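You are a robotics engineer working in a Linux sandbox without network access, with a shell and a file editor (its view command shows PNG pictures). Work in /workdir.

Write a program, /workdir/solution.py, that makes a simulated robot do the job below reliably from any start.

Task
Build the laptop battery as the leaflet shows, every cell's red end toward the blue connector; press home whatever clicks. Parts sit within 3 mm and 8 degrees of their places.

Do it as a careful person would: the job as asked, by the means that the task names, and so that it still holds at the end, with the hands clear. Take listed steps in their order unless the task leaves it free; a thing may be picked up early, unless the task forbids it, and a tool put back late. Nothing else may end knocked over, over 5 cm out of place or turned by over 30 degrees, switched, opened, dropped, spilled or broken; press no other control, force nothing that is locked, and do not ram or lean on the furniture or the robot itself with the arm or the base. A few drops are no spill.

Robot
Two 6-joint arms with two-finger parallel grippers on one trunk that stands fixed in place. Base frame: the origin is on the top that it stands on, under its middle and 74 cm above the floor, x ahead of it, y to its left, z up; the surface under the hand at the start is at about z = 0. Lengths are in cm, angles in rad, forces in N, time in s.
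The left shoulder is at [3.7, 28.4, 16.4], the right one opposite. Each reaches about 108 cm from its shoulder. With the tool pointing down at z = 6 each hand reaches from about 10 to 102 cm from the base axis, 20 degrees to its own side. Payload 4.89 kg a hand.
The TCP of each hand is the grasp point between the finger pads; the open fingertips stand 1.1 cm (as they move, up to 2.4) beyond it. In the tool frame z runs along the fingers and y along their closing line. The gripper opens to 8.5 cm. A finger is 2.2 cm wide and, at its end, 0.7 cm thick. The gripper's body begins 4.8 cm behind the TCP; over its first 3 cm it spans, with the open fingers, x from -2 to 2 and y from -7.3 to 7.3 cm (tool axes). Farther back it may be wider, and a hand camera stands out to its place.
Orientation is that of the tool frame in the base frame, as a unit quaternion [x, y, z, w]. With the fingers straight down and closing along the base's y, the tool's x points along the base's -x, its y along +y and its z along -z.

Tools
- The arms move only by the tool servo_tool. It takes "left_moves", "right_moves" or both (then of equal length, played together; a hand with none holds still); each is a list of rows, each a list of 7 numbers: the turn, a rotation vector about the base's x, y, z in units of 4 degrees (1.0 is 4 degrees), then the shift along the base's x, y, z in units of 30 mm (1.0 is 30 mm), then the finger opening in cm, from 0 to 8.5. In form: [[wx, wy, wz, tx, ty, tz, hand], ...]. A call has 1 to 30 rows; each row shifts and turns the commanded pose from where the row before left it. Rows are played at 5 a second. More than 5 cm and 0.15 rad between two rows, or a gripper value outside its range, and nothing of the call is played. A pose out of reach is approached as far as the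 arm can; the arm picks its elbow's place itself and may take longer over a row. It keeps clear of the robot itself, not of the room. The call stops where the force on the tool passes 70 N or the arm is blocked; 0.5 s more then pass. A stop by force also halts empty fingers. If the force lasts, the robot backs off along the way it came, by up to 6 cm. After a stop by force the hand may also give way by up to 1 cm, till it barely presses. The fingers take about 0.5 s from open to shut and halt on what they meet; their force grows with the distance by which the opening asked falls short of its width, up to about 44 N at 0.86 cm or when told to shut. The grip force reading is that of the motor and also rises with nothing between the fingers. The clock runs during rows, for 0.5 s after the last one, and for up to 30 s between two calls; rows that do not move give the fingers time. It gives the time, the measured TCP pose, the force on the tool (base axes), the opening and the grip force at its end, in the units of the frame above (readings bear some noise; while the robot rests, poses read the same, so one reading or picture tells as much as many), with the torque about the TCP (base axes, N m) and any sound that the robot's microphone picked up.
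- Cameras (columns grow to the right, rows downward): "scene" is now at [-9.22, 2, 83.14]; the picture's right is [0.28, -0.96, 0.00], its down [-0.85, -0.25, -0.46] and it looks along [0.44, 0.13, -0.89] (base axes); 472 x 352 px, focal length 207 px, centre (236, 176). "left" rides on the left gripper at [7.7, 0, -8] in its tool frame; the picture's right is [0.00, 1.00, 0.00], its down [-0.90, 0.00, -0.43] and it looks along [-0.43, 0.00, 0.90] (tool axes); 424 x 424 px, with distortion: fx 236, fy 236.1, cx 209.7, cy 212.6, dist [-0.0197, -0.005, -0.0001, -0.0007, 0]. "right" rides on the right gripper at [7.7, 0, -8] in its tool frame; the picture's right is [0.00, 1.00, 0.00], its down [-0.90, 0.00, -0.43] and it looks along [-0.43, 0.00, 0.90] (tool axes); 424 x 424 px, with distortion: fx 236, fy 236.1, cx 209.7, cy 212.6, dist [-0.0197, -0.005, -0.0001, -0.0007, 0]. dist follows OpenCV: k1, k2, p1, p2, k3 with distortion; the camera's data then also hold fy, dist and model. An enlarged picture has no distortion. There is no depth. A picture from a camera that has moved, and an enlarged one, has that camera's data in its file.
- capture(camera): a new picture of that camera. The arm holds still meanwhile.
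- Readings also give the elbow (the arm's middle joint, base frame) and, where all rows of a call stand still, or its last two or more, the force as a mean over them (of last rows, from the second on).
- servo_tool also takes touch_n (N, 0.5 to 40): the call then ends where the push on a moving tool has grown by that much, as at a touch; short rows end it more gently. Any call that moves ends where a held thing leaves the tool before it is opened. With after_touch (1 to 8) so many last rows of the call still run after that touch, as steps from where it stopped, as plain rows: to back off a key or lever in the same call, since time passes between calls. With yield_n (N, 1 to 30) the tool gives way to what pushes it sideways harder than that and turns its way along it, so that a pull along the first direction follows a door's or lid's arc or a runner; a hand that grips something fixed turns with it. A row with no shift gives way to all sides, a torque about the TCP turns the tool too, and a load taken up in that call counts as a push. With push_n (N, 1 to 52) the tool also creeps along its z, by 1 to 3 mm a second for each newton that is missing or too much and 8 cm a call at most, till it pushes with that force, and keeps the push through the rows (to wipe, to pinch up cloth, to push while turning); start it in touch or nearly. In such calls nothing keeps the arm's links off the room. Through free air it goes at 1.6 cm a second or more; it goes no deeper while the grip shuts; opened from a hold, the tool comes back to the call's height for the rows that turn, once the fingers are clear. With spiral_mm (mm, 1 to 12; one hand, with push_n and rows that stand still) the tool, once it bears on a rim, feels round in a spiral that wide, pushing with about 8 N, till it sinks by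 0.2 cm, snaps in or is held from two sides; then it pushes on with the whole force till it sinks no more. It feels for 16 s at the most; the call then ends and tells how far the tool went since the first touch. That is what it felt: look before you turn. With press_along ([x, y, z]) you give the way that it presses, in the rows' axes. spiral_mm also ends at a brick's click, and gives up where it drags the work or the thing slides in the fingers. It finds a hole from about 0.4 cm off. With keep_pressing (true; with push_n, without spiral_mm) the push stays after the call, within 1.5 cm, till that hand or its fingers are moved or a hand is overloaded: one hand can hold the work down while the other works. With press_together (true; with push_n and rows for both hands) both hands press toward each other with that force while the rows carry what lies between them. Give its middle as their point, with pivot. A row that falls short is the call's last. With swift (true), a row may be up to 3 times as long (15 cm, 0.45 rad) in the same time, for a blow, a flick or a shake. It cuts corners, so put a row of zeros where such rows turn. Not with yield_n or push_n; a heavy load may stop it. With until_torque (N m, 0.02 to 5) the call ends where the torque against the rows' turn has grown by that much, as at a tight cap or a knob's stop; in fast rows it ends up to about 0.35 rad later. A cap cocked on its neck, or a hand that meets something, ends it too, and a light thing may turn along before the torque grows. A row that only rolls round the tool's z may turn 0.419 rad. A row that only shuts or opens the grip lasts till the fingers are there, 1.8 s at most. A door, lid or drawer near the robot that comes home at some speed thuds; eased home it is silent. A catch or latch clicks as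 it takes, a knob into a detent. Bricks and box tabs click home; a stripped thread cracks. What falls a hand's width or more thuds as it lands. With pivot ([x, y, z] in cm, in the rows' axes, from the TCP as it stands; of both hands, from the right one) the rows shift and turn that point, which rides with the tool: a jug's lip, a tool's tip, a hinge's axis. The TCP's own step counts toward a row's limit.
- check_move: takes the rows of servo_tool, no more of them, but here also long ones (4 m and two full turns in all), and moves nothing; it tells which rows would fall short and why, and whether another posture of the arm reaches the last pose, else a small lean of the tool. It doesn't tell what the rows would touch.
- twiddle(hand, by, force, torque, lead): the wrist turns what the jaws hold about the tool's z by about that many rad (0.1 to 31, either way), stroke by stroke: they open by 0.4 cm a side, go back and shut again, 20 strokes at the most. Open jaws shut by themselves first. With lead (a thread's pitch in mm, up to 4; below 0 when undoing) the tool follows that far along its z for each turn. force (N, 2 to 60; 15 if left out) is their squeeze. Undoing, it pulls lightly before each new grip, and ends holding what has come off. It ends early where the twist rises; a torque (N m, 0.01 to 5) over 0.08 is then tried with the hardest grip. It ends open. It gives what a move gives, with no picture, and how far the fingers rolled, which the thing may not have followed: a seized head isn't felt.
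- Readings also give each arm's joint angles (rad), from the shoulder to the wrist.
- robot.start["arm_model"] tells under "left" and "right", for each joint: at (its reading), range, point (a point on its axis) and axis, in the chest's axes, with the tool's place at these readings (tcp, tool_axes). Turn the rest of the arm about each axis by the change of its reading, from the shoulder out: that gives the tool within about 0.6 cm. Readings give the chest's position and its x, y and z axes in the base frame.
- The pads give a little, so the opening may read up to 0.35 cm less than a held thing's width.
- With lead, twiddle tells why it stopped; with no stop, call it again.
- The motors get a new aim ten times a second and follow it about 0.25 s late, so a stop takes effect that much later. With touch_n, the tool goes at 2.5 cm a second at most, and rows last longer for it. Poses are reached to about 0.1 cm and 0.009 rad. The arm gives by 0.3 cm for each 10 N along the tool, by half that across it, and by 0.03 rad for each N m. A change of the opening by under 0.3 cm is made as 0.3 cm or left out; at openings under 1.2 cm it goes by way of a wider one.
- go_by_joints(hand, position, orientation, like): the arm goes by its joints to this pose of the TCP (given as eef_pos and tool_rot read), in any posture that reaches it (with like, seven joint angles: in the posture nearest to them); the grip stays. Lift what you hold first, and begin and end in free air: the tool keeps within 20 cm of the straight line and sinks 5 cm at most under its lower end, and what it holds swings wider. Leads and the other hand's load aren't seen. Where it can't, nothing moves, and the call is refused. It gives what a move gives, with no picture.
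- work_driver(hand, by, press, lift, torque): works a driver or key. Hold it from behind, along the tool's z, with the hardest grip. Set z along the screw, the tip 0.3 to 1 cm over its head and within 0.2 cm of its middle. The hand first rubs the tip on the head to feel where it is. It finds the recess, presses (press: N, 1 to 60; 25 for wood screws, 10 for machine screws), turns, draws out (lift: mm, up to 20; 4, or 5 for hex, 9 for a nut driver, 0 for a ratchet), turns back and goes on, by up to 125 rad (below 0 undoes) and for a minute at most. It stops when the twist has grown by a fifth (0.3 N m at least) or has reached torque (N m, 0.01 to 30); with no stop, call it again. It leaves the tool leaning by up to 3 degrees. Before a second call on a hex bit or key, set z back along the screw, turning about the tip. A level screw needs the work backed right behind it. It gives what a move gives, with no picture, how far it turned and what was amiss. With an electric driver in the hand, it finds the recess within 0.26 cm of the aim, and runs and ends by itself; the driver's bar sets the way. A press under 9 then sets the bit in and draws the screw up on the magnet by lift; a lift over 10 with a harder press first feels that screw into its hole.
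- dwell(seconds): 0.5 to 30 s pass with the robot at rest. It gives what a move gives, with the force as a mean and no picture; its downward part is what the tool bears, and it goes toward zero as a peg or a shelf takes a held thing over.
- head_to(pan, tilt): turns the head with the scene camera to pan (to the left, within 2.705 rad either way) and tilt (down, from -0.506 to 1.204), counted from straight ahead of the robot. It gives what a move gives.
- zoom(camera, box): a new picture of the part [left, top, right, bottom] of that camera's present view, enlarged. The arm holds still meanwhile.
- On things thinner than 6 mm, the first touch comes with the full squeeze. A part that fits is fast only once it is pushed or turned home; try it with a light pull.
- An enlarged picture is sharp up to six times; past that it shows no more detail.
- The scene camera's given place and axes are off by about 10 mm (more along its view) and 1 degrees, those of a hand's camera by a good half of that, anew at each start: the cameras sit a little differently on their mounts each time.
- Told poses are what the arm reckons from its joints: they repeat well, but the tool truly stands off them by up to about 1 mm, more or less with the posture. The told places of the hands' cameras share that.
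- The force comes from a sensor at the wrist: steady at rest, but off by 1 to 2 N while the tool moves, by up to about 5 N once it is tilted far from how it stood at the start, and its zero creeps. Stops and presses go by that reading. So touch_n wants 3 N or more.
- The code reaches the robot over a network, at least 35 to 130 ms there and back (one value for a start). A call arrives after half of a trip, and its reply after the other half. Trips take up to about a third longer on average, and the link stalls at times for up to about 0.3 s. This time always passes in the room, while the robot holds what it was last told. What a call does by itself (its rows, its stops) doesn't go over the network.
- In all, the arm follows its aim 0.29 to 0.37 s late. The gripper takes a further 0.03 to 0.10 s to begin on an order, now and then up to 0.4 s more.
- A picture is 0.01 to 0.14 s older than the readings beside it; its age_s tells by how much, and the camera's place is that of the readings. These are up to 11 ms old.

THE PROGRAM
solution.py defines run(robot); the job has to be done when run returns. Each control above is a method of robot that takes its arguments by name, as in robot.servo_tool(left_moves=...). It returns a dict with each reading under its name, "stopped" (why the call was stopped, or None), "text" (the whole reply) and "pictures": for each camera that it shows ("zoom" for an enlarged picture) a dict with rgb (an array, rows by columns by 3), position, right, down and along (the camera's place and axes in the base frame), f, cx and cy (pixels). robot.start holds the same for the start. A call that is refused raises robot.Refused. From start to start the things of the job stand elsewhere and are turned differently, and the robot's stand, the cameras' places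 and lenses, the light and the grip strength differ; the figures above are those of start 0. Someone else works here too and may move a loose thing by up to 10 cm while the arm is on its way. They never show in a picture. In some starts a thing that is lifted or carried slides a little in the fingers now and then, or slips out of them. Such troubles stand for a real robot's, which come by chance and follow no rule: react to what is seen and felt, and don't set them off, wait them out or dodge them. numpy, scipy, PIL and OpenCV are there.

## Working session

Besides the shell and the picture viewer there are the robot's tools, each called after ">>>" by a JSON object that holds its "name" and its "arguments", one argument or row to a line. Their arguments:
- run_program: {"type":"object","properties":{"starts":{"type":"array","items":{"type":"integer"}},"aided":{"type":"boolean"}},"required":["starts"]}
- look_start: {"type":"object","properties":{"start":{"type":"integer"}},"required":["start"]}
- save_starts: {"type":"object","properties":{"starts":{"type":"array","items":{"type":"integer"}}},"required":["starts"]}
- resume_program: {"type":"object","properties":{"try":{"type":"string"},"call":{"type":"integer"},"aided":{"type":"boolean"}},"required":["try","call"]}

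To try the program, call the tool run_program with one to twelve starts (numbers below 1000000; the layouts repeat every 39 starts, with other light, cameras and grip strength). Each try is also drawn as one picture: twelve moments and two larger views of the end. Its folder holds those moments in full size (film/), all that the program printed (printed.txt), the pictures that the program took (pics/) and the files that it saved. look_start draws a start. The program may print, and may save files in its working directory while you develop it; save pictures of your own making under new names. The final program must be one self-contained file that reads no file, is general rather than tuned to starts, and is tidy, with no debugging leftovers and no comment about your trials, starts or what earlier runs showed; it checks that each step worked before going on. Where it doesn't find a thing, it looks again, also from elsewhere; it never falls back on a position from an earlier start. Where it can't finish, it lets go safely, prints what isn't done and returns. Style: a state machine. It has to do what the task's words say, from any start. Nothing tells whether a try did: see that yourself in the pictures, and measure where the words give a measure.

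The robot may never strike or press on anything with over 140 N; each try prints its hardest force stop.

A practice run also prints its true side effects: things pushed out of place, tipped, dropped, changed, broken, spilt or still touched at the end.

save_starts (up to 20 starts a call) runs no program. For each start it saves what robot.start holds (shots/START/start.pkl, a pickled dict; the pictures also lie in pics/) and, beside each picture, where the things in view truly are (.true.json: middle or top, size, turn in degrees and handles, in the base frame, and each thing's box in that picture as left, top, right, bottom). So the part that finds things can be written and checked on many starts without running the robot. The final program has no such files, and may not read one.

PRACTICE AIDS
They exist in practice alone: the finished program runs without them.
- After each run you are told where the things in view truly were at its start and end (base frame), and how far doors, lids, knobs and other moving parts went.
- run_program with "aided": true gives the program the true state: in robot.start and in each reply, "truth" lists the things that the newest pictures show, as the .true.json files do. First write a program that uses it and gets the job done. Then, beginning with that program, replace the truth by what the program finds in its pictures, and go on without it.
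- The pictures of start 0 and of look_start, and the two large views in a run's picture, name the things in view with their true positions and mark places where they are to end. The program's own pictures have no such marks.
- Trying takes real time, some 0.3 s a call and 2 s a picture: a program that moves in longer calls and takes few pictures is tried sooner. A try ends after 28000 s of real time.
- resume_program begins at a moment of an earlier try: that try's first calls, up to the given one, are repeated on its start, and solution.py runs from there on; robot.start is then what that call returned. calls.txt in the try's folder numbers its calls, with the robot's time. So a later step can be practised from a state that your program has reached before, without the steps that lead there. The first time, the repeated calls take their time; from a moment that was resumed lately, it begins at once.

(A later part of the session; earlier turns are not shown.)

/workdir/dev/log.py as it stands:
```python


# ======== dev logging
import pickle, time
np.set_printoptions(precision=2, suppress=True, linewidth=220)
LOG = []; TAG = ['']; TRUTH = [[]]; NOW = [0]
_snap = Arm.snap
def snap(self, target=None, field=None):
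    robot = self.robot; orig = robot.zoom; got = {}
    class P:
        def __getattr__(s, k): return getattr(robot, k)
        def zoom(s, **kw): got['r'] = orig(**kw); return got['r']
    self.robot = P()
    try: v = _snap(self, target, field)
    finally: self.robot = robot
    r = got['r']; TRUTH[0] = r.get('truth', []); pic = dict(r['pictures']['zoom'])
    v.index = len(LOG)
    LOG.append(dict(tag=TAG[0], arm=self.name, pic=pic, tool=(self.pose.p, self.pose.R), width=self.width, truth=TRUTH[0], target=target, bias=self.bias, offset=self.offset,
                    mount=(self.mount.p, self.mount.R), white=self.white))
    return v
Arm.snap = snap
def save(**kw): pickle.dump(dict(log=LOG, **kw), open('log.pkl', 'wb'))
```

>>> {"name": "run_program", "arguments": {
  "starts": [42,49,57,83,84,86,89,91,92,94,97,78],
  "aided": true
}}

```text
start 42: the program ran to its end; ended at 1171 s after 926 calls; force stops 0; side effects: none; picture: runs/030_start42/film.png
truly, at the start (base frame, cm): contact plate middle [28.3, -10.8, 1.9], turned -90.0 degrees; contact plate middle [28.3, -14.6, 1.9], turned -90.0 degrees; contact plate middle [28.3, -18.4, 1.9], turned -90.0 degrees; green battery cell middle [45.7, 35.4, 1.9], turned 155.0 degrees; green battery cell middle [44.1, 40.9, 1.9], turned -14.0 degrees; green battery cell middle [33.2, 28.7, 1.9], turned -90.0 degrees; green battery cell middle [38.2, 53.3, 0.9], turned 164.0 degrees; green battery cell middle [43.0, 27.4, 1.9], turned 19.0 degrees; connector block middle [46.5, -7.6, 1.6], turned 40.0 degrees; thermal fuse middle [46.7, -23.4, 1.4], turned 153.0 degrees; upper battery shell middle [44.5, 10.5, 1.8], turned -90.0 degrees; battery leaflet middle [61.3, 6.7, 13.3], turned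 -90.0 degrees; lower battery shell middle [34.8, 10.5, 2.2], turned -90.0 degrees; grey job board middle [35.3, 10.5, 1.0], turned -90.0 degrees
truly, at the end (base frame, cm): green battery cell middle [35.7, 4.6, 2.1], turned -90.0 degrees; green battery cell middle [33.4, 18.2, 2.1], turned -90.0 degrees; green battery cell middle [33.4, 4.5, 2.1], turned -90.0 degrees; green battery cell middle [35.7, 11.4, 2.1], turned -90.0 degrees; connector block middle [35.4, -0.4, 2.5], turned -90.0 degrees; upper battery shell middle [34.8, 10.4, 2.8], turned -90.0 degrees
real 1287 s | 15 seen, off: [] | 2 notes: The cell clamp is not where it was expected. | The battery is built.

start 49: the program ran to its end; ended at 1212 s after 953 calls; force stops 0; side effects: none; picture: runs/030_start49/film.png
truly, at the start (base frame, cm): green battery cell middle [27.6, 47.6, 0.9], turned -163.0 degrees; green battery cell middle [22.8, 28.7, 1.9], turned 90.0 degrees; green battery cell middle [42.6, 42.6, 1.9], turned -122.0 degrees; green battery cell middle [28.2, 28.7, 1.9], turned -90.0 degrees; green battery cell middle [19.0, 35.9, 1.9], turned -99.0 degrees; green battery cell middle [37.1, 28.3, 1.9], turned 57.0 degrees; protection board middle [21.8, 10.5, 2.0], turned -90.0 degrees; cell clamp middle [31.5, -7.5, 2.0], turned -82.0 degrees; cell clamp middle [31.5, -12.7, 2.0], turned -100.0 degrees; cell clamp middle [31.5, -17.9, 2.0], turned -86.0 degrees; connector block middle [36.0, -8.3, 1.6], turned 85.0 degrees; thermal fuse middle [45.3, -17.5, 0.4], turned -139.0 degrees; upper battery shell middle [39.5, 10.5, 1.8], turned -90.0 degrees; battery leaflet middle [57.7, 1.2, 13.3], turned -90.0 degrees; lower battery shell middle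 [29.8, 10.5, 2.2], turned -90.0 degrees; grey job board middle [30.3, 10.5, 1.0], turned -90.0 degrees
truly, at the end (base frame, cm): green battery cell middle [28.6, 4.6, 2.1], turned -90.0 degrees; green battery cell middle [28.5, 11.4, 2.1], turned -90.0 degrees; green battery cell middle [30.8, 11.4, 2.1], turned -90.0 degrees; connector block middle [30.5, -0.3, 2.5], turned 90.0 degrees; upper battery shell middle [29.9, 10.6, 2.8], turned -90.0 degrees
real 1327 s | 16 seen, off: [] | 1 notes: The battery is built.

start 57: the program ran to its end; ended at 1152 s after 946 calls; force stops 0; side effects: none; picture: runs/030_start57/film.png
truly, at the start (base frame, cm): contact plate middle [28.3, -7.0, 1.9], turned -90.0 degrees; contact plate middle [28.3, -10.8, 1.9], turned -90.0 degrees; contact plate middle [28.3, -14.6, 1.9], turned -90.0 degrees; contact plate middle [28.3, -18.4, 1.9], turned -90.0 degrees; protection board middle [26.8, 10.5, 2.0], turned -90.0 degrees; connector block middle [43.2, -7.4, 1.6], turned 107.0 degrees; thermal fuse middle [47.3, -24.6, 0.4], turned 56.0 degrees; upper battery shell middle [44.5, 10.5, 1.8], turned -90.0 degrees; battery leaflet middle [62.8, 7.6, 13.3], turned -88.0 degrees
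truly, at the end (base frame, cm): connector block middle [35.5, -0.3, 2.5], turned -90.0 degrees; upper battery shell middle [34.9, 10.6, 2.8], turned -90.0 degrees
real 1292 s | 16 seen, off: [] | 3 notes: pick: the connector seems to have moved | The connector is not where it was expected. | The battery is built.

start 83: the program ran to its end; ended at 1144 s after 938 calls; force stops 0; side effects: none; picture: runs/030_start83/film.png
truly, at the start (base frame, cm): green battery cell middle [22.3, 30.8, 1.9], turned -36.0 degrees; green battery cell middle [33.2, 28.7, 1.9], turned -90.0 degrees; green battery cell middle [45.5, 42.9, 1.9], turned -26.0 degrees; green battery cell middle [40.6, 32.2, 1.9], turned 122.0 degrees; protection board middle [26.8, 10.5, 2.0], turned -90.0 degrees; cell clamp middle [36.5, -7.5, 2.0], turned -82.0 degrees; cell clamp middle [36.5, -12.7, 2.0], turned -100.0 degrees; cell clamp middle [36.5, -17.9, 2.0], turned -86.0 degrees; connector block middle [47.1, -9.2, 1.6], turned 118.0 degrees; thermal fuse middle [47.5, -20.2, 1.4], turned -1.0 degrees; upper battery shell middle [44.5, 10.5, 1.8], turned -90.0 degrees; battery leaflet middle [61.2, 3.4, 13.3], turned -91.0 degrees; lower battery shell middle [34.8, 10.5, 2.2], turned -90.0 degrees; grey job board middle [35.3, 10.5, 1.0], turned -90.0 degrees
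truly, at the end (base frame, cm): green battery cell middle [33.5, 4.6, 2.1], turned -90.0 degrees; connector block middle [35.5, -0.3, 2.5], turned -89.0 degrees; upper battery shell middle [34.9, 10.6, 2.8], turned -90.0 degrees
real 1297 s | 16 seen, off: [] | 2 notes: The cell clamp is not where it was expected. | The battery is built.

start 84: the program ran to its end; ended at 1275 s after 947 calls; force stops 0; side effects: none; picture: runs/030_start84/film.png
truly, at the start (base frame, cm): green battery cell middle [44.8, 40.9, 1.9], turned 38.0 degrees; green battery cell middle [26.4, 45.4, 1.7], turned 76.0 degrees; green battery cell middle [29.7, 37.8, 2.0], turned 145.0 degrees; green battery cell middle [33.2, 28.7, 1.9], turned -90.0 degrees; green battery cell middle [23.2, 36.8, 1.9], turned -83.0 degrees; green battery cell middle [44.2, 29.4, 1.9], turned -124.0 degrees; protection board middle [26.8, 10.5, 2.0], turned -90.0 degrees; cell clamp middle [36.5, -7.5, 2.0], turned -82.0 degrees; cell clamp middle [36.5, -12.7, 2.0], turned -100.0 degrees; cell clamp middle [36.5, -17.9, 2.0], turned -86.0 degrees; connector block middle [41.5, -8.4, 1.6], turned 103.0 degrees; thermal fuse middle [47.8, -21.7, 1.4], turned -129.0 degrees; upper battery shell middle [44.5, 10.5, 1.8], turned -90.0 degrees; battery leaflet middle [61.3, 10.5, 13.3], turned -90.0 degrees; lower battery shell middle [34.8, 10.5, 2.2], turned -90.0 degrees; grey job board middle [35.3, 10.5, 1.0], turned -90.0 degrees
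truly, at the end (base frame, cm): green battery cell middle [33.6, 11.4, 2.1], turned -90.0 degrees; green battery cell middle [35.8, 4.6, 2.1], turned -90.0 degrees; green battery cell middle [35.7, 18.3, 2.1], turned -90.0 degrees; green battery cell middle [35.7, 11.4, 2.1], turned -90.0 degrees; connector block middle [35.5, -0.3, 2.5], turned -90.0 degrees; upper battery shell middle [34.9, 10.5, 2.8], turned -90.0 degrees
real 1387 s | 16 seen, off: [] | 2 notes: insert: the part slipped out of the fingers | The battery is built.

start 86: the program ran to its end; ended at 1136 s after 902 calls; force stops 0; side effects: none; picture: runs/030_start86/film.png
truly, at the start (base frame, cm): green battery cell middle [24.0, 38.9, 1.9], turned 45.0 degrees; green battery cell middle [41.5, 37.9, 1.9], turned -73.0 degrees; green battery cell middle [36.1, 43.9, 2.0], turned 117.0 degrees; green battery cell middle [33.2, 28.7, 1.9], turned -90.0 degrees; green battery cell middle [47.5, 37.8, 1.9], turned -55.0 degrees; green battery cell middle [44.0, 30.2, 1.9], turned 128.0 degrees; protection board middle [26.8, 10.5, 2.0], turned -90.0 degrees; cell clamp middle [36.5, -7.5, 2.0], turned -82.0 degrees; cell clamp middle [36.5, -12.7, 2.0], turned -100.0 degrees; cell clamp middle [36.5, -17.9, 2.0], turned -86.0 degrees; connector block middle [47.4, -10.1, 1.6], turned 37.0 degrees; thermal fuse middle [48.0, -21.8, 1.4], turned -49.0 degrees; upper battery shell middle [44.5, 10.5, 1.8], turned -90.0 degrees; battery leaflet middle [62.1, 8.4, 13.3], turned -89.0 degrees
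truly, at the end (base frame, cm): green battery cell middle [35.8, 4.7, 2.1], turned -90.0 degrees; green battery cell middle [33.6, 18.3, 2.1], turned -90.0 degrees; green battery cell middle [35.7, 11.5, 2.1], turned -90.0 degrees; connector block middle [35.5, -0.3, 2.5], turned 90.0 degrees; upper battery shell middle [34.9, 10.6, 2.8], turned -90.0 degrees
real 1300 s | 16 seen, off: [] | 1 notes: The battery is built.

start 89: the program ran to its end; ended at 1508 s after 1214 calls; force stops 0; side effects: none; picture: runs/030_start89/film.png
truly, at the start (base frame, cm): green battery cell middle [42.7, 38.3, 1.9], turned 94.0 degrees; green battery cell middle [33.6, 40.9, 1.9], turned -82.0 degrees; green battery cell middle [28.1, 27.4, 1.9], turned 95.0 degrees; green battery cell middle [40.4, 28.4, 1.9], turned -164.0 degrees; protection board middle [21.8, 10.5, 2.0], turned -90.0 degrees; cell clamp middle [31.5, -7.5, 2.0], turned -82.0 degrees; cell clamp middle [31.5, -12.7, 2.0], turned -100.0 degrees; cell clamp middle [31.5, -17.9, 2.0], turned -86.0 degrees; connector block middle [41.1, -9.0, 1.6], turned 83.0 degrees; thermal fuse middle [39.9, -20.3, 1.4], turned 126.0 degrees; upper battery shell middle [39.5, 10.5, 1.8], turned -90.0 degrees; battery leaflet middle [57.5, 4.3, 13.3], turned -88.0 degrees; lower battery shell middle [29.8, 10.5, 2.2], turned -90.0 degrees; grey job board middle [30.3, 10.5, 1.0], turned -90.0 degrees
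truly, at the end (base frame, cm): green battery cell middle [28.5, 11.5, 2.1], turned -90.0 degrees; green battery cell middle [30.8, 11.5, 2.1], turned -90.0 degrees; connector block middle [30.4, -0.3, 2.5], turned 90.0 degrees; upper battery shell middle [29.9, 10.6, 2.8], turned -90.0 degrees
real 1743 s | 16 seen, off: [] | 3 notes: The cell clamp is not where it was expected. | insert: the upper shell does not go in | The battery is built.

start 91: the program ran to its end; ended at 1462 s after 1067 calls; force stops 0; side effects: none; picture: runs/030_start91/film.png
truly, at the start (base frame, cm): green battery cell middle [19.4, 41.1, 2.0], turned -13.0 degrees; green battery cell middle [17.7, 28.7, 1.9], turned -30.0 degrees; green battery cell middle [40.4, 40.0, 1.9], turned 168.0 degrees; green battery cell middle [31.6, 32.1, 1.9], turned 78.0 degrees; green battery cell middle [28.4, 41.0, 2.1], turned 144.0 degrees; green battery cell middle [37.1, 30.7, 1.9], turned 126.0 degrees; protection board middle [21.8, 10.5, 2.0], turned -90.0 degrees; cell clamp middle [31.5, -7.5, 2.0], turned -82.0 degrees; cell clamp middle [31.5, -12.7, 2.0], turned -100.0 degrees; cell clamp middle [31.5, -17.9, 2.0], turned -86.0 degrees; connector block middle [41.3, -4.9, 1.6], turned 98.0 degrees; thermal fuse middle [41.1, -20.0, 1.4], turned -3.0 degrees; upper battery shell middle [39.5, 10.5, 1.8], turned -90.0 degrees; battery leaflet middle [57.4, 8.7, 13.3], turned -89.0 degrees; lower battery shell middle [29.8, 10.5, 2.2], turned -90.0 degrees; grey job board middle [30.3, 10.5, 1.0], turned -90.0 degrees
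truly, at the end (base frame, cm): green battery cell middle [28.5, 11.4, 2.1], turned -90.0 degrees; green battery cell middle [30.7, 11.4, 2.1], turned -90.0 degrees; green battery cell middle [28.5, 18.3, 2.1], turned -90.0 degrees; green battery cell middle [30.6, 18.3, 2.1], turned -90.0 degrees; connector block middle [30.5, -0.3, 2.5], turned -90.0 degrees; upper battery shell middle [29.9, 10.6, 2.8], turned -90.0 degrees
real 1591 s | 16 seen, off: [] | 3 notes: pick: the cell seems to have moved | The thermal fuse is not where it was expected. | The battery is built.

start 92: the program ran to its end; ended at 1164 s after 931 calls; force stops 0; side effects: none; picture: runs/030_start92/film.png
truly, at the start (base frame, cm): contact plate middle [28.3, 3.0, 1.9], turned -90.0 degrees; contact plate middle [28.3, -0.8, 1.9], turned -90.0 degrees; contact plate middle [28.3, -4.6, 1.9], turned -90.0 degrees; contact plate middle [28.3, -8.4, 1.9], turned -90.0 degrees; green battery cell middle [33.3, 52.2, 1.9], turned 14.0 degrees; green battery cell middle [46.4, 42.8, 1.9], turned 108.0 degrees; green battery cell middle [23.5, 57.4, 0.9], turned 24.0 degrees; green battery cell middle [33.2, 38.7, 1.9], turned -90.0 degrees; green battery cell middle [42.5, 63.9, 0.9], turned -178.0 degrees; green battery cell middle [38.6, 38.7, 1.9], turned -90.0 degrees; protection board middle [26.8, 20.5, 2.0], turned -90.0 degrees; cell clamp middle [36.5, 2.5, 2.0], turned -82.0 degrees; cell clamp middle [36.5, -2.7, 2.0], turned -100.0 degrees; cell clamp middle [36.5, -7.9, 2.0], turned -86.0 degrees; connector block middle [44.4, 2.6, 1.6], turned 37.0 degrees; thermal fuse middle [48.2, -6.7, 1.4], turned 103.0 degrees
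truly, at the end (base frame, cm): green battery cell middle [33.5, 28.4, 2.1], turned -90.0 degrees; green battery cell middle [35.8, 14.6, 2.1], turned -90.0 degrees; green battery cell middle [33.6, 21.4, 2.1], turned -90.0 degrees; green battery cell middle [35.8, 28.3, 2.1], turned -90.0 degrees; green battery cell middle [33.5, 14.6, 2.1], turned -90.0 degrees; green battery cell middle [35.8, 21.4, 2.1], turned -90.0 degrees; connector block middle [35.5, 9.7, 2.5], turned -90.0 degrees; upper battery shell middle [34.9, 20.6, 2.8], turned -90.0 degrees
real 1287 s | 0 seen, off: [] | 1 notes: The battery is built.

start 94: the program ran to its end; ended at 1457 s after 1130 calls; force stops 0; side effects: none; picture: runs/030_start94/film.png
truly, at the start (base frame, cm): green battery cell middle [51.9, 28.5, 0.9], turned -91.0 degrees; green battery cell middle [41.0, 39.6, 1.9], turned -91.0 degrees; green battery cell middle [42.9, 31.7, 1.9], turned -13.0 degrees; connector block middle [45.7, -6.4, 1.6], turned 107.0 degrees; thermal fuse middle [45.8, -20.8, 1.4], turned -131.0 degrees; upper battery shell middle [44.5, 10.5, 1.8], turned -90.0 degrees; battery leaflet middle [62.4, 9.9, 13.3], turned -91.0 degrees; lower battery shell middle [34.8, 10.5, 2.2], turned -90.0 degrees; grey job board middle [35.3, 10.5, 1.0], turned -90.0 degrees
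truly, at the end (base frame, cm): green battery cell middle [35.7, 4.6, 2.1], turned -90.0 degrees; green battery cell middle [33.4, 11.5, 2.1], turned -90.0 degrees; green battery cell middle [35.7, 18.4, 2.1], turned -90.0 degrees; connector block middle [35.4, -0.3, 2.5], turned 90.0 degrees; upper battery shell middle [34.8, 10.6, 2.8], turned -90.0 degrees
real 1646 s | 16 seen, off: [] | 3 notes: insert: the part slipped out of the fingers | insert: the upper shell does not go in | The battery is built.

start 97: the program ran to its end; ended at 1111 s after 905 calls; force stops 0; side effects: none; picture: runs/030_start97/film.png
truly, at the start (base frame, cm): green battery cell middle [20.9, 30.8, 1.9], turned 92.0 degrees; green battery cell middle [26.4, 39.2, 1.9], turned -5.0 degrees; green battery cell middle [48.6, 28.4, 0.9], turned -138.0 degrees; green battery cell middle [28.2, 23.7, 1.9], turned -90.0 degrees; green battery cell middle [33.2, 37.7, 1.9], turned -77.0 degrees; green battery cell middle [37.6, 23.7, 1.9], turned 167.0 degrees; protection board middle [21.8, 5.5, 2.0], turned -90.0 degrees; cell clamp middle [31.5, -12.5, 2.0], turned -82.0 degrees; cell clamp middle [31.5, -17.7, 2.0], turned -100.0 degrees; cell clamp middle [31.5, -22.9, 2.0], turned -86.0 degrees; connector block middle [35.6, -12.1, 1.6], turned 96.0 degrees; thermal fuse middle [40.4, -24.3, 1.4], turned -3.0 degrees; upper battery shell middle [39.5, 5.5, 1.8], turned -90.0 degrees; battery leaflet middle [56.1, -1.2, 13.3], turned -90.0 degrees; lower battery shell middle [29.8, 5.5, 2.2], turned -90.0 degrees; grey job board middle [30.3, 5.5, 1.0], turned -90.0 degrees
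truly, at the end (base frame, cm): green battery cell middle [28.5, 13.4, 2.1], turned -90.0 degrees; green battery cell middle [30.7, 6.5, 2.1], turned -90.0 degrees; connector block middle [30.5, -5.3, 2.5], turned -90.0 degrees; upper battery shell middle [29.9, 5.5, 2.8], turned -90.0 degrees
real 1244 s | 16 seen, off: [] | 7 notes: The cell clamp is not where it was expected. | The cell clamp is not where it was expected. | The cell clamp is not where it was expected. | The battery is built.

start 78: the program ran to its end; ended at 1171 s after 897 calls; force stops 0; side effects: none; picture: runs/030_start78/film.png
truly, at the start (base frame, cm): green battery cell middle [26.5, 47.6, 0.9], turned -158.0 degrees; green battery cell middle [22.8, 23.7, 1.9], turned 90.0 degrees; green battery cell middle [42.9, 32.9, 1.9], turned 113.0 degrees; green battery cell middle [28.2, 23.7, 1.9], turned -90.0 degrees; green battery cell middle [22.6, 34.4, 2.1], turned -61.0 degrees; green battery cell middle [33.6, 23.7, 1.9], turned -90.0 degrees; protection board middle [21.8, 5.5, 2.0], turned -90.0 degrees; connector block middle [42.4, -8.7, 1.6], turned 77.0 degrees; thermal fuse middle [42.3, -28.1, 1.4], turned -35.0 degrees; upper battery shell middle [39.5, 5.5, 1.8], turned -90.0 degrees; battery leaflet middle [56.2, 3.6, 13.3], turned -91.0 degrees; lower battery shell middle [29.8, 5.5, 2.2], turned -90.0 degrees; grey job board middle [30.3, 5.5, 1.0], turned -90.0 degrees
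truly, at the end (base frame, cm): green battery cell middle [28.5, 6.4, 2.1], turned -90.0 degrees; green battery cell middle [30.7, 6.5, 2.1], turned -90.0 degrees; connector block middle [30.5, -5.3, 2.5], turned 90.0 degrees; upper battery shell middle [29.9, 5.5, 2.8], turned -90.0 degrees
real 1295 s | 15 seen, off: [] | 2 notes: The cell clamp is not where it was expected. | The battery is built.
```

```bash
cd /workdir; for d in runs/030_*; do echo "$(basename $d) $(grep '   trim' $d/trace.txt | awk '{print $2,$NF}' | tr -d ']' | tr '\n' ' ') | $(grep 'heights' $d/trace.txt | sed 's/snapped.*//; s/heights//' | grep -v '\[\]' | tr -s ' ' | tr '\n' ' ')"; grep -v "^\[\|^   " $d/trace.txt | uniq -c | cut -c1-120; grep -c prop_up $d/trace.txt; done
```

```text
030_start42 left -0.04 right 0.25  |  [-0.05]   [-0.12]   [-0.09]   [-0.06]   [-0.1]   [-0.1]   [-0.01]   [0.04]   [-0.05 -0.04]   [-0.04]   [-0.03]   [-0.]   [-0.05 -0.06 -0.01]  
      1 The cell clamp is not where it was expected.
      1 The battery is built.
0
030_start49 left 0.06 right -0.05  |  [-0.04]   [0.01]   [0.01]   [-0.07]   [0.02]   [0.03]   [-0.02]   [-0.05]   [-0.05 -0.04]   [-0.09]   [-0.05]   [-0.06]   [-0.09 -0.1 -0.11]  
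      1 The battery is built.
0
030_start57 left 0.03 right 0.01  |  [-0.02]   [-0.04]   [-0.04]   [-0.03]   [0.]   [-0.03]   [-0.01]   [-0.01]   [-0.07 -0.09]   [-0.05]   [-0.01]   [-0.04]   [-0.08 -0.1 -0.06]  
      1 pick: the connector seems to have moved
      1 The connector is not where it was expected.
      1 The battery is built.
0
030_start78 left -0. right 0.01  |  [-0.04]   [-0.02]   [-0.01]   [-0.05]   [-0.01]   [0.01]   [-0.04]   [0.05]   [-0.03 -0.03]   [-0.01]   [-0.03]   [-0.02]   [-0.04 -0.04 -0.05]  
      1 The cell clamp is not where it was expected.
      1 The battery is built.
0
030_start83 left 0.04 right -0.02  |  [0.01]   [-0.04]   [-0.01]   [-0.04]   [-0.02]   [-0.02]   [-0.01]   [0.03]   [-0.09 -0.06]   [-0.02]   [-0.02]   [-0.04]   [-0.02 -0.03 -0.01]  
      1 The cell clamp is not where it was expected.
      1 The battery is built.
0
030_start84 left -0.02 right -0.04  |  [-0.07]   [-0.06]   [-0.03]   [-0.03]   [-0.1]   [-0.06]   [-0.08]   [-0.02]   [-0.06 -0.07]   [-0.08]   [-0.09]   [-0.07]   [-0.06 -0.07 -0.08]  
      1 insert: the part slipped out of the fingers
      1 The battery is built.
0
030_start86 left 0.01 right -0.04  |  [0.01]   [0.02]   [0.]   [-0.02]   [-0.]   [-0.02]   [-0.02]   [-0.03]   [-0.06 -0.07]   [-0.05]   [-0.03]   [-0.04]   [-0.07 -0.08 -0.05]  
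      1 The battery is built.
0
030_start89 left -0.06 right 0.05  |  [-0.05]   [-0.05]   [0.01]   [-0.07]   [-0.01]   [-0.03]   [0.03]   [0.1]   [-0.04 -0.04]   [0.01]   [-0.01]   [-0.]   [-0.04 -0.03 -0.04]  
      1 The cell clamp is not where it was expected.
      1 insert: the upper shell does not go in
      1 The battery is built.
0
030_start91 left 0.08 right -0.02  |  [-0.08]   [-0.02]   [-0.04]   [0.]   [-0.02]   [-0.03]   [-0.03]   [0.]   [-0.04 -0.05]   [0.]   [-0.03]   [-0.01]   [-0.06 -0.06 -0.06]  
      1 pick: the cell seems to have moved
      1 The thermal fuse is not where it was expected.
      1 The battery is built.
0
030_start92 left -0.04 right -0.05  |  [0.02]   [0.]   [0.02]   [0.03]   [0.01]   [0.03]   [-0.]   [0.]   [-0.08 -0.08]   [-0.05]   [-0.01]   [-0.01]   [-0.08 -0.07 -0.07]  
      1 The battery is built.
0
030_start94 left 0.01 right -0.01  |  [-0.04]   [-0.07]   [-0.03]   [-0.02]   [-0.02]   [-0.03]   [0.01]   [0.02]   [-0.02 -0.01]   [-0.02]   [-0.01]   [-0.01]   [ 0.01 -0. -0.01]  
      1 insert: the part slipped out of the fingers
      1 insert: the upper shell does not go in
      1 The battery is built.
0
030_start97 left 0.01 right -0.  |  [-0.01]   [-0.06]   [-0.02]   [-0.03]   [0.01]   [-0.04]   [-0.]   [0.02]   [-0.02 -0.02]   [-0.]   [-0.07]   [-0.02]   [-0.03 -0.04 -0.05]  
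      6 The cell clamp is not where it was expected.
      1 The battery is built.
0
```

```bash
cd /workdir && for s in 89 94; do echo == $s; awk '/examine.*upper shell/{f=1} f{print}' runs/030_start$s/trace.txt | grep -v "take_in\|FINAL" | cut -c1-190 | head -75; done
```

```text
== 89
[examine] t=1216 call=1002 upper shell [0. 0.]
   recognise per shell v[165, 166] #368 sup 0.74 [39.55 10.7   1.86] y-90.1 t0.0 R2[0. 0. 1.] 
   plan right fit cost 0.0 open 7.00 roll 44 z[ 0. -0. -1.] 0.8s
[pick] t=1221 call=1009 
   #369 per shell v[167] sup 0.82 [39.55 10.73  1.86] y-90.0 t0.0 d[ 0.    0.03 -0.  ] w[-0. -0.  0.] 
   take w 5.61 (5.60) F [-1.7  0.1  4.1]
[insert] t=1234 call=1016 
   #370 per shell v[168] sup 0.92 [29.88 10.6   5.95] y-90.1 t0.1 d[-0.01 -0.01  0.05] w[ 0.  -0.2 -0.2] T[29.9, 10.4, 5.9] y-90 t0
   #371 per shell v[168] sup 0.96 [29.88 10.61  5.91] y-90.0 t0.1 d[-0.02 -0.01  0.1 ] w[ 0.  -0.4 -0.3] T[29.9, 10.4, 5.9] y-90 t0
   HOLD per shell truth-expected (tool axes) [ 0.16 -0.02  0.09] tilt 0; taken [-0.03  0.01 -0.01]
   feel (8,) touch left [0.08 0.08 1.42] F [-0.4 -0.1  1.6] w 5.61  in shell [-0.07  0.07  1.  ]
   feel (8,) touch left [0.09 0.01 1.5 ] F [-0.1 -0.2  1.4] w 5.61  in shell [-0.01  0.02  1.08]
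   feel (8,) touch left [0.04 0.06 1.42] F [0.1 0.2 1.9] w 5.61  in shell [-0.05  0.11  1.  ]
   feel (8,) touch left [0.05 0.   1.44] F [-0.1  0.1  2.2] w 5.61  in shell [-0.11  0.05  1.02]
   feel (8,) touch left [-0.03 -0.04  0.77] F [-0.3  0.   1.3] w 5.61  in shell [ 0.14 -0.03  0.35]
   feel (8,) touch left [-0.    0.03  1.54] F [-0.6  0.1  1.2] w 5.61  in shell [ 0.1  -0.07  1.12]
   feel (8,) touch left [0.06 0.07 1.43] F [-0.5  0.1  1.6] w 5.61  in shell [0.06 0.13 1.01]
   feel (8,) touch left [-0.01  0.04  1.24] F [-0.6  0.   1.8] w 5.61  in shell [ 0.21 -0.02  0.82]
   feel (8,) touch left [-0.   -0.01  0.8 ] F [-0.1 -0.2  2. ] w 5.61  in shell [ 0.23 -0.08  0.38]
   feel (8,) touch left [0.07 0.05 1.44] F [0.3 0.2 2. ] w 5.61  in shell [0.19 0.15 1.02]
   feel (8,) touch left [0.01 0.   1.39] F [-0.4  0.1  2.7] w 5.61  in shell [0.12 0.   0.97]
   feel (8,) touch left [-0.01  0.11  1.35] F [-0.4 -0.1  2.4] w 5.61  in shell [-0.01 -0.01  0.93]
   feel (8,) touch left [0.11 0.   1.51] F [-0.3  0.6  0.7] w 5.61  in shell [ 0.12 -0.03  1.09]
   feel (8,) touch left [0.01 0.12 1.41] F [-0.3 -0.2  1.6] w 5.61  in shell [0.   0.16 0.99]
   feel (8,) touch left [0.05 0.   1.26] F [-0.4 -0.1  2.9] w 5.61  in shell [ 0.14 -0.03  0.84]
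   feel (8,) touch left [0.01 0.11 1.03] F [0.6 0.3 1.8] w 5.61  in shell [-0.04 -0.06  0.61]
   feel (8,) touch left [0.05 0.02 1.45] F [0. 0. 2.] w 5.61  in shell [0.11 0.13 1.03]
   feel (8,) touch left [-0.02  0.    1.45] F [0.  0.  2.1] w 5.61  in shell [0.12 0.05 1.03]
   feel (8,) touch left [ 0.02 -0.05  1.45] F [-0.3  0.3  2.7] w 5.61  in shell [0.05 0.03 1.03]
   feel (8,) touch left [-0.   -0.09  1.25] F [-0.5  0.   3.2] w 5.61  in shell [ 0.12 -0.    0.83]
   feel (8,) touch left [0.01 0.   1.2 ] F [-0.2 -0.1  2.1] w 5.61  in shell [ 0.26 -0.01  0.78]
   feel (8,) touch left [-0.03  0.06  1.38] F [-0.1  0.1  1.9] w 5.61  in shell [ 0.17 -0.05  0.96]
   feel (8,) touch left [-0.    0.05  1.03] F [-0.3  0.2  1. ] w 5.61  in shell [0.34 0.01 0.61]
   feel (8,) touch left [0.02 0.05 1.31] F [-0.5 -0.3  2.1] w 5.61  in shell [0.08 0.01 0.89]
insert: the upper shell does not go in
[recover] t=1422 call=1149 
   feel (20,) free left [-0.09 -0.02 -0.01] F [-0.4  0.  -0.7] w 5.61 
[set_aside] t=1425 call=1151 
   spots 14 failures 1
   feel (4,) touch left [-0.08 -0.    0.67] F [-0.2  0.6  1. ] w 5.61 
[examine] t=1436 call=1159 upper shell [0. 0.]
   shell v170 [29.81 10.61  1.02] y-90.03 d[-0.01 -0.02] [29.8, 10.6, 2.2]
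   recognise per shell v[172, 173] #374 sup 0.77 [39.27  3.45  1.87] y-90.1 t0.0 R2[0. 0. 1.] T[39.2, 3.3, 1.8] y-90 t0
   plan right fit cost 0.0 open 7.00 roll 49 z[ 0. -0. -1.] 0.8s
[pick] t=1446 call=1172 
   #375 per shell v[174] sup 0.80 [39.27  3.48  1.87] y-90.1 t0.0 d[-0.    0.03 -0.  ] w[-0. -0. -0.] 
   take w 5.61 (5.60) F [-1.4 -1.4  4. ]
[insert] t=1459 call=1179 
   #376 per shell v[175] sup 0.95 [29.83 10.64  5.81] y-90.3 t0.1 d[-0.05 -0.01  0.02] w[ 0.  -0.3 -0.1] T[29.8, 10.4, 5.8] y-90 t0
   #377 per shell v[175] sup 0.96 [29.83 10.65  5.79] y-90.2 t0.2 d[-0.05 -0.01  0.04] w[ 0.  -0.4 -0.1] T[29.8, 10.4, 5.8] y-90 t0
   HOLD per shell truth-expected (tool axes) [ 0.21 -0.02  0.08] tilt 0; taken [ 0.01 -0.04  0.05]
   feel (8,) touch left [0.01 0.04 0.51] F [-1.  -0.4  1.6] w 5.61  in shell [-0.04  0.    0.09]
[press] t=1476 call=1192 
   feel (5,) touch left [-0.03 -0.08  0.78] F [-0.9 -0.2  1.8] w 0.0 
   !! heard: snap t=1485.7 [29.78 10.59  5.98]
   push snaps 1 F [-5.3 -5.  31.6] dz -0.19
   feel (5,) touch left [0.03 0.03 0.66] F [-0.4  0.   1.2] w 0.0 
   feel (5,) touch left [-0.01 -0.04  0.67] F [-0.4  0.6  1.5] w 0.0 
   feel (5,) touch left [-0.02  0.05  0.66] F [-0.6  0.   1.3] w 0.0 
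   heights [-0.04 -0.03 -0.04] snapped True
[check] t=1504 call=1212 
[leave] t=1504 call=1212 
The battery is built.
== 94
[examine] t=1135 call=903 upper shell [0. 0.]
   recognise per shell v[169, 170] #376 sup 0.64 [44.57 10.68  1.91] y-90.1 t0.0 R2[0. 0. 1.] 
   plan right fit cost 0.0 open 7.00 roll 47 z[ 0. -0. -1.] 0.8s
[pick] t=1140 call=910 
   #377 per shell v[171] sup 0.64 [44.57 10.76  1.91] y-90.1 t0.1 d[ 0.01  0.08 -0.  ] w[-0. -0. -0.] 
   take w 5.59 (5.60) F [-1.5  0.2  4.8]
[insert] t=1155 call=919 
   #378 per shell v[172] sup 0.83 [35.04 10.6   5.95] y-90.1 t0.5 d[-0.04 -0.02  0.03] w[0.  0.3 0.2] T[35.0, 10.4, 5.9] y-90 t0
   #379 per shell v[172] sup 0.86 [35.03 10.62  5.89] y-90.1 t0.2 d[-0.05 -0.01  0.09] w[0.  0.  0.2] T[35.0, 10.4, 5.9] y-90 t0
   HOLD per shell truth-expected (tool axes) [ 0.17 -0.02  0.05] tilt 0; taken [ 0.   -0.04 -0.03]
   feel (8,) touch left [0.03 0.04 1.81] F [-0.3 -0.6  1.5] w 5.59  in shell [-0.04  0.02  1.39]
   feel (8,) touch left [0.03 0.09 0.98] F [-0.4  0.   1.5] w 5.59  in shell [-0.09 -0.05  0.56]
   feel (8,) touch left [0.07 0.07 1.82] F [-0.4  0.   0.4] w 5.59  in shell [-0.07 -0.07  1.4 ]
   feel (8,) touch left [ 0.04 -0.01  1.84] F [-0.5  0.4  1.9] w 5.59  in shell [-0.12 -0.05  1.42]
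   feel (8,) touch left [0.02 0.08 0.94] F [-0.5  3.1  1.1] w 5.59  in shell [ 0.03 -0.07  0.52]
   feel (8,) touch left [ 0.03 -0.02  1.68] F [-1.2 -0.4 -0.6] w 5.59  in shell [-0.09 -0.11  1.26]
   feel (8,) touch left [0.04 0.07 1.78] F [-0.4  0.3  1.6] w 5.59  in shell [-0.19  0.02  1.36]
   feel (8,) touch left [0.01 0.1  1.01] F [-0.7  0.6  2.2] w 5.59  in shell [ 0.01 -0.14  0.59]
   feel (8,) touch left [ 0.02 -0.03  1.85] F [-0.7  0.   1.6] w 5.59  in shell [0.15 0.02 1.43]
   feel (8,) touch left [0.03 0.06 1.81] F [-0.5 -0.3  1.2] w 5.59  in shell [-0.06 -0.06  1.39]
   feel (8,) touch left [0.06 0.   1.76] F [-0.8 -0.3  2.3] w 5.59  in shell [-0.02 -0.01  1.34]
   feel (8,) touch left [0.08 0.02 1.8 ] F [-0.7  0.   1.4] w 5.59  in shell [-0.01 -0.14  1.38]
   feel (8,) touch left [0.04 0.08 1.81] F [-0.8 -0.7  1.9] w 5.59  in shell [-0.08  0.11  1.39]
   feel (8,) touch left [ 0.04 -0.05  1.72] F [-0.9 -0.1 -0.7] w 5.59  in shell [ 0.05 -0.11  1.3 ]
   feel (8,) touch left [0.05 0.09 0.93] F [-1.  -1.   2.2] w 5.59  in shell [-0.1  -0.12  0.51]
   feel (8,) touch left [0.04 0.07 1.84] F [-0.7 -0.3  2.2] w 5.59  in shell [-0.07  0.05  1.42]
   feel (8,) touch left [0.01 0.06 1.81] F [-0.7 -0.7  1.5] w 5.59  in shell [-0.06  0.01  1.39]
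   feel (8,) touch left [0.04 0.07 1.37] F [-0.2 -0.2  1.9] w 5.59  in shell [-0.17 -0.04  0.95]
   feel (8,) touch left [0.08 0.02 1.73] F [-0.7 -0.1  2.1] w 5.59  in shell [-0.16 -0.01  1.31]
   feel (8,) touch left [0.03 0.13 0.96] F [-0.8  0.6  1.9] w 5.59  in shell [-0.01 -0.06  0.54]
   feel (8,) touch left [0.05 0.07 0.89] F [ 0.4  4.9 -1.3] w 5.59  in shell [ 0.03 -0.04  0.47]
   feel (8,) touch left [ 0.03 -0.02  0.9 ] F [-0.7 -1.1  0.9] w 5.59  in shell [-0.23 -0.06  0.48]
   feel (8,) touch left [0.06 0.07 1.8 ] F [-0.1 -0.2  1.6] w 5.59  in shell [ 0.17 -0.01  1.38]
   feel (8,) touch left [0.03 0.05 1.11] F [-0.9 -0.6  1.6] w 5.59  in shell [ 0.05 -0.06  0.69]
insert: the upper shell does not go in
[recover] t=1348 call=1056 
   feel (20,) free left [ 0.01 -0.    0.04] F [-0.8 -0.5 -0.3] w 5.59 
[set_aside] t=1351 call=1058 
   spots 14 failures 1
   feel (4,) touch left [0.08 0.03 0.79] F [-0.8 -0.8  1.2] w 5.59 
[examine] t=1368 call=1068 upper shell [0. 0.]
   shell v174 [34.86 10.57  1.06] y-89.97 d[ 0.02 -0.06] [34.8, 10.6, 2.2]
   recognise per shell v[176, 177] #385 sup 0.65 [44.42 17.64  1.9 ] y89.7 t0.0 R2[ 0. -0.  1.] T[44.4, 17.7, 1.8] y90 t0
   plan right fit cost 0.0 open 7.00 roll 43 z[ 0.  0. -1.] 0.8s
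[pick] t=1378 call=1081 
   #386 per shell v[178] sup 0.67 [44.44 17.53  1.9 ] y89.6 t0.0 d[ 0.03 -0.11 -0.  ] w[-0.  -0.  -0.1] T[44.4, 17.7, 1.8] y90 t0
   take w 5.59 (5.60) F [-1.2  0.   0. ]
[insert] t=1391 call=1088 
   #387 per shell v[179] sup 0.44 [34.94 10.62  6.05] y-90.3 t0.1 d[0.04 0.03 0.02] w[ 0.  -0.   0.1] T[34.9, 10.6, 5.6] y-90 t0
   #388 per shell v[179] sup 0.83 [34.91 10.62  5.55] y-90.2 t0.6 d[ 0.04 -0.    0.52] w[ 0.   0.6 -0. ] T[34.9, 10.6, 5.6] y-90 t0
   HOLD per shell truth-expected (tool axes) [-0.01 -0.02  0.42] tilt 0; taken [ 0.01 -0.01  0.47]
   feel (8,) touch left [0.06 0.07 1.33] F [-0.7 -0.3  2. ] w 5.59  in shell [-0.09  0.05  0.91]
   feel (8,) touch left [0.02 0.04 0.51] F [-0.3 -1.1  2.5] w 5.59  in shell [-0.05 -0.05  0.09]
[press] t=1425 call=1110 
   feel (5,) touch left [-0.01  0.01  0.82] F [-0.7 -0.6  1.9] w 0.0 
   !! heard: snap t=1433.9 [34.88 10.59  6.08]
   push snaps 1 F [-4.1 -5.7 22. ] dz -0.17
   feel (5,) touch left [ 0.03 -0.01  0.71] F [-0.7 -0.7  1.5] w 0.0 
   feel (5,) touch left [-0.05  0.02  0.7 ] F [-0.5 -0.4  1.7] w 0.0 
   feel (5,) touch left [ 0.06 -0.02  0.69] F [-0.6 -0.6  1.7] w 0.0 
   heights [ 0.01 -0.   -0.01] snapped True
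[check] t=1453 call=1128 
[leave] t=1453 call=1128 
The battery is built.
```

```bash
cd /workdir && ls && wc -l src/* && cat build.sh && ls runs | tail -15
```

```text
build.sh
dev
pics
runs
shots
solution.py
src
start0
   137 src/a_geom.py
   307 src/b_arm.py
   207 src/c_vision.py
   167 src/d_shell.py
   629 src/e_parts.py
   170 src/f_bench.py
   862 src/g_task.py
  2479 total
#!/bin/bash
cd /workdir
if [ "$1" = final ]; then cat src/*.py > solution.py; else
( cat src/*.py dev/log.py dev/trace.py; for f in "$@"; do cat $f; done ) > solution.py; fi
python3 -c "import ast;ast.parse(open('/workdir/solution.py').read())" && python3 dev/lint.py | grep -v "^attrs not"
029_start54
029_start56
029_start57
030_start42
030_start49
030_start57
030_start78
030_start83
030_start84
030_start86
030_start89
030_start91
030_start92
030_start94
030_start97
```

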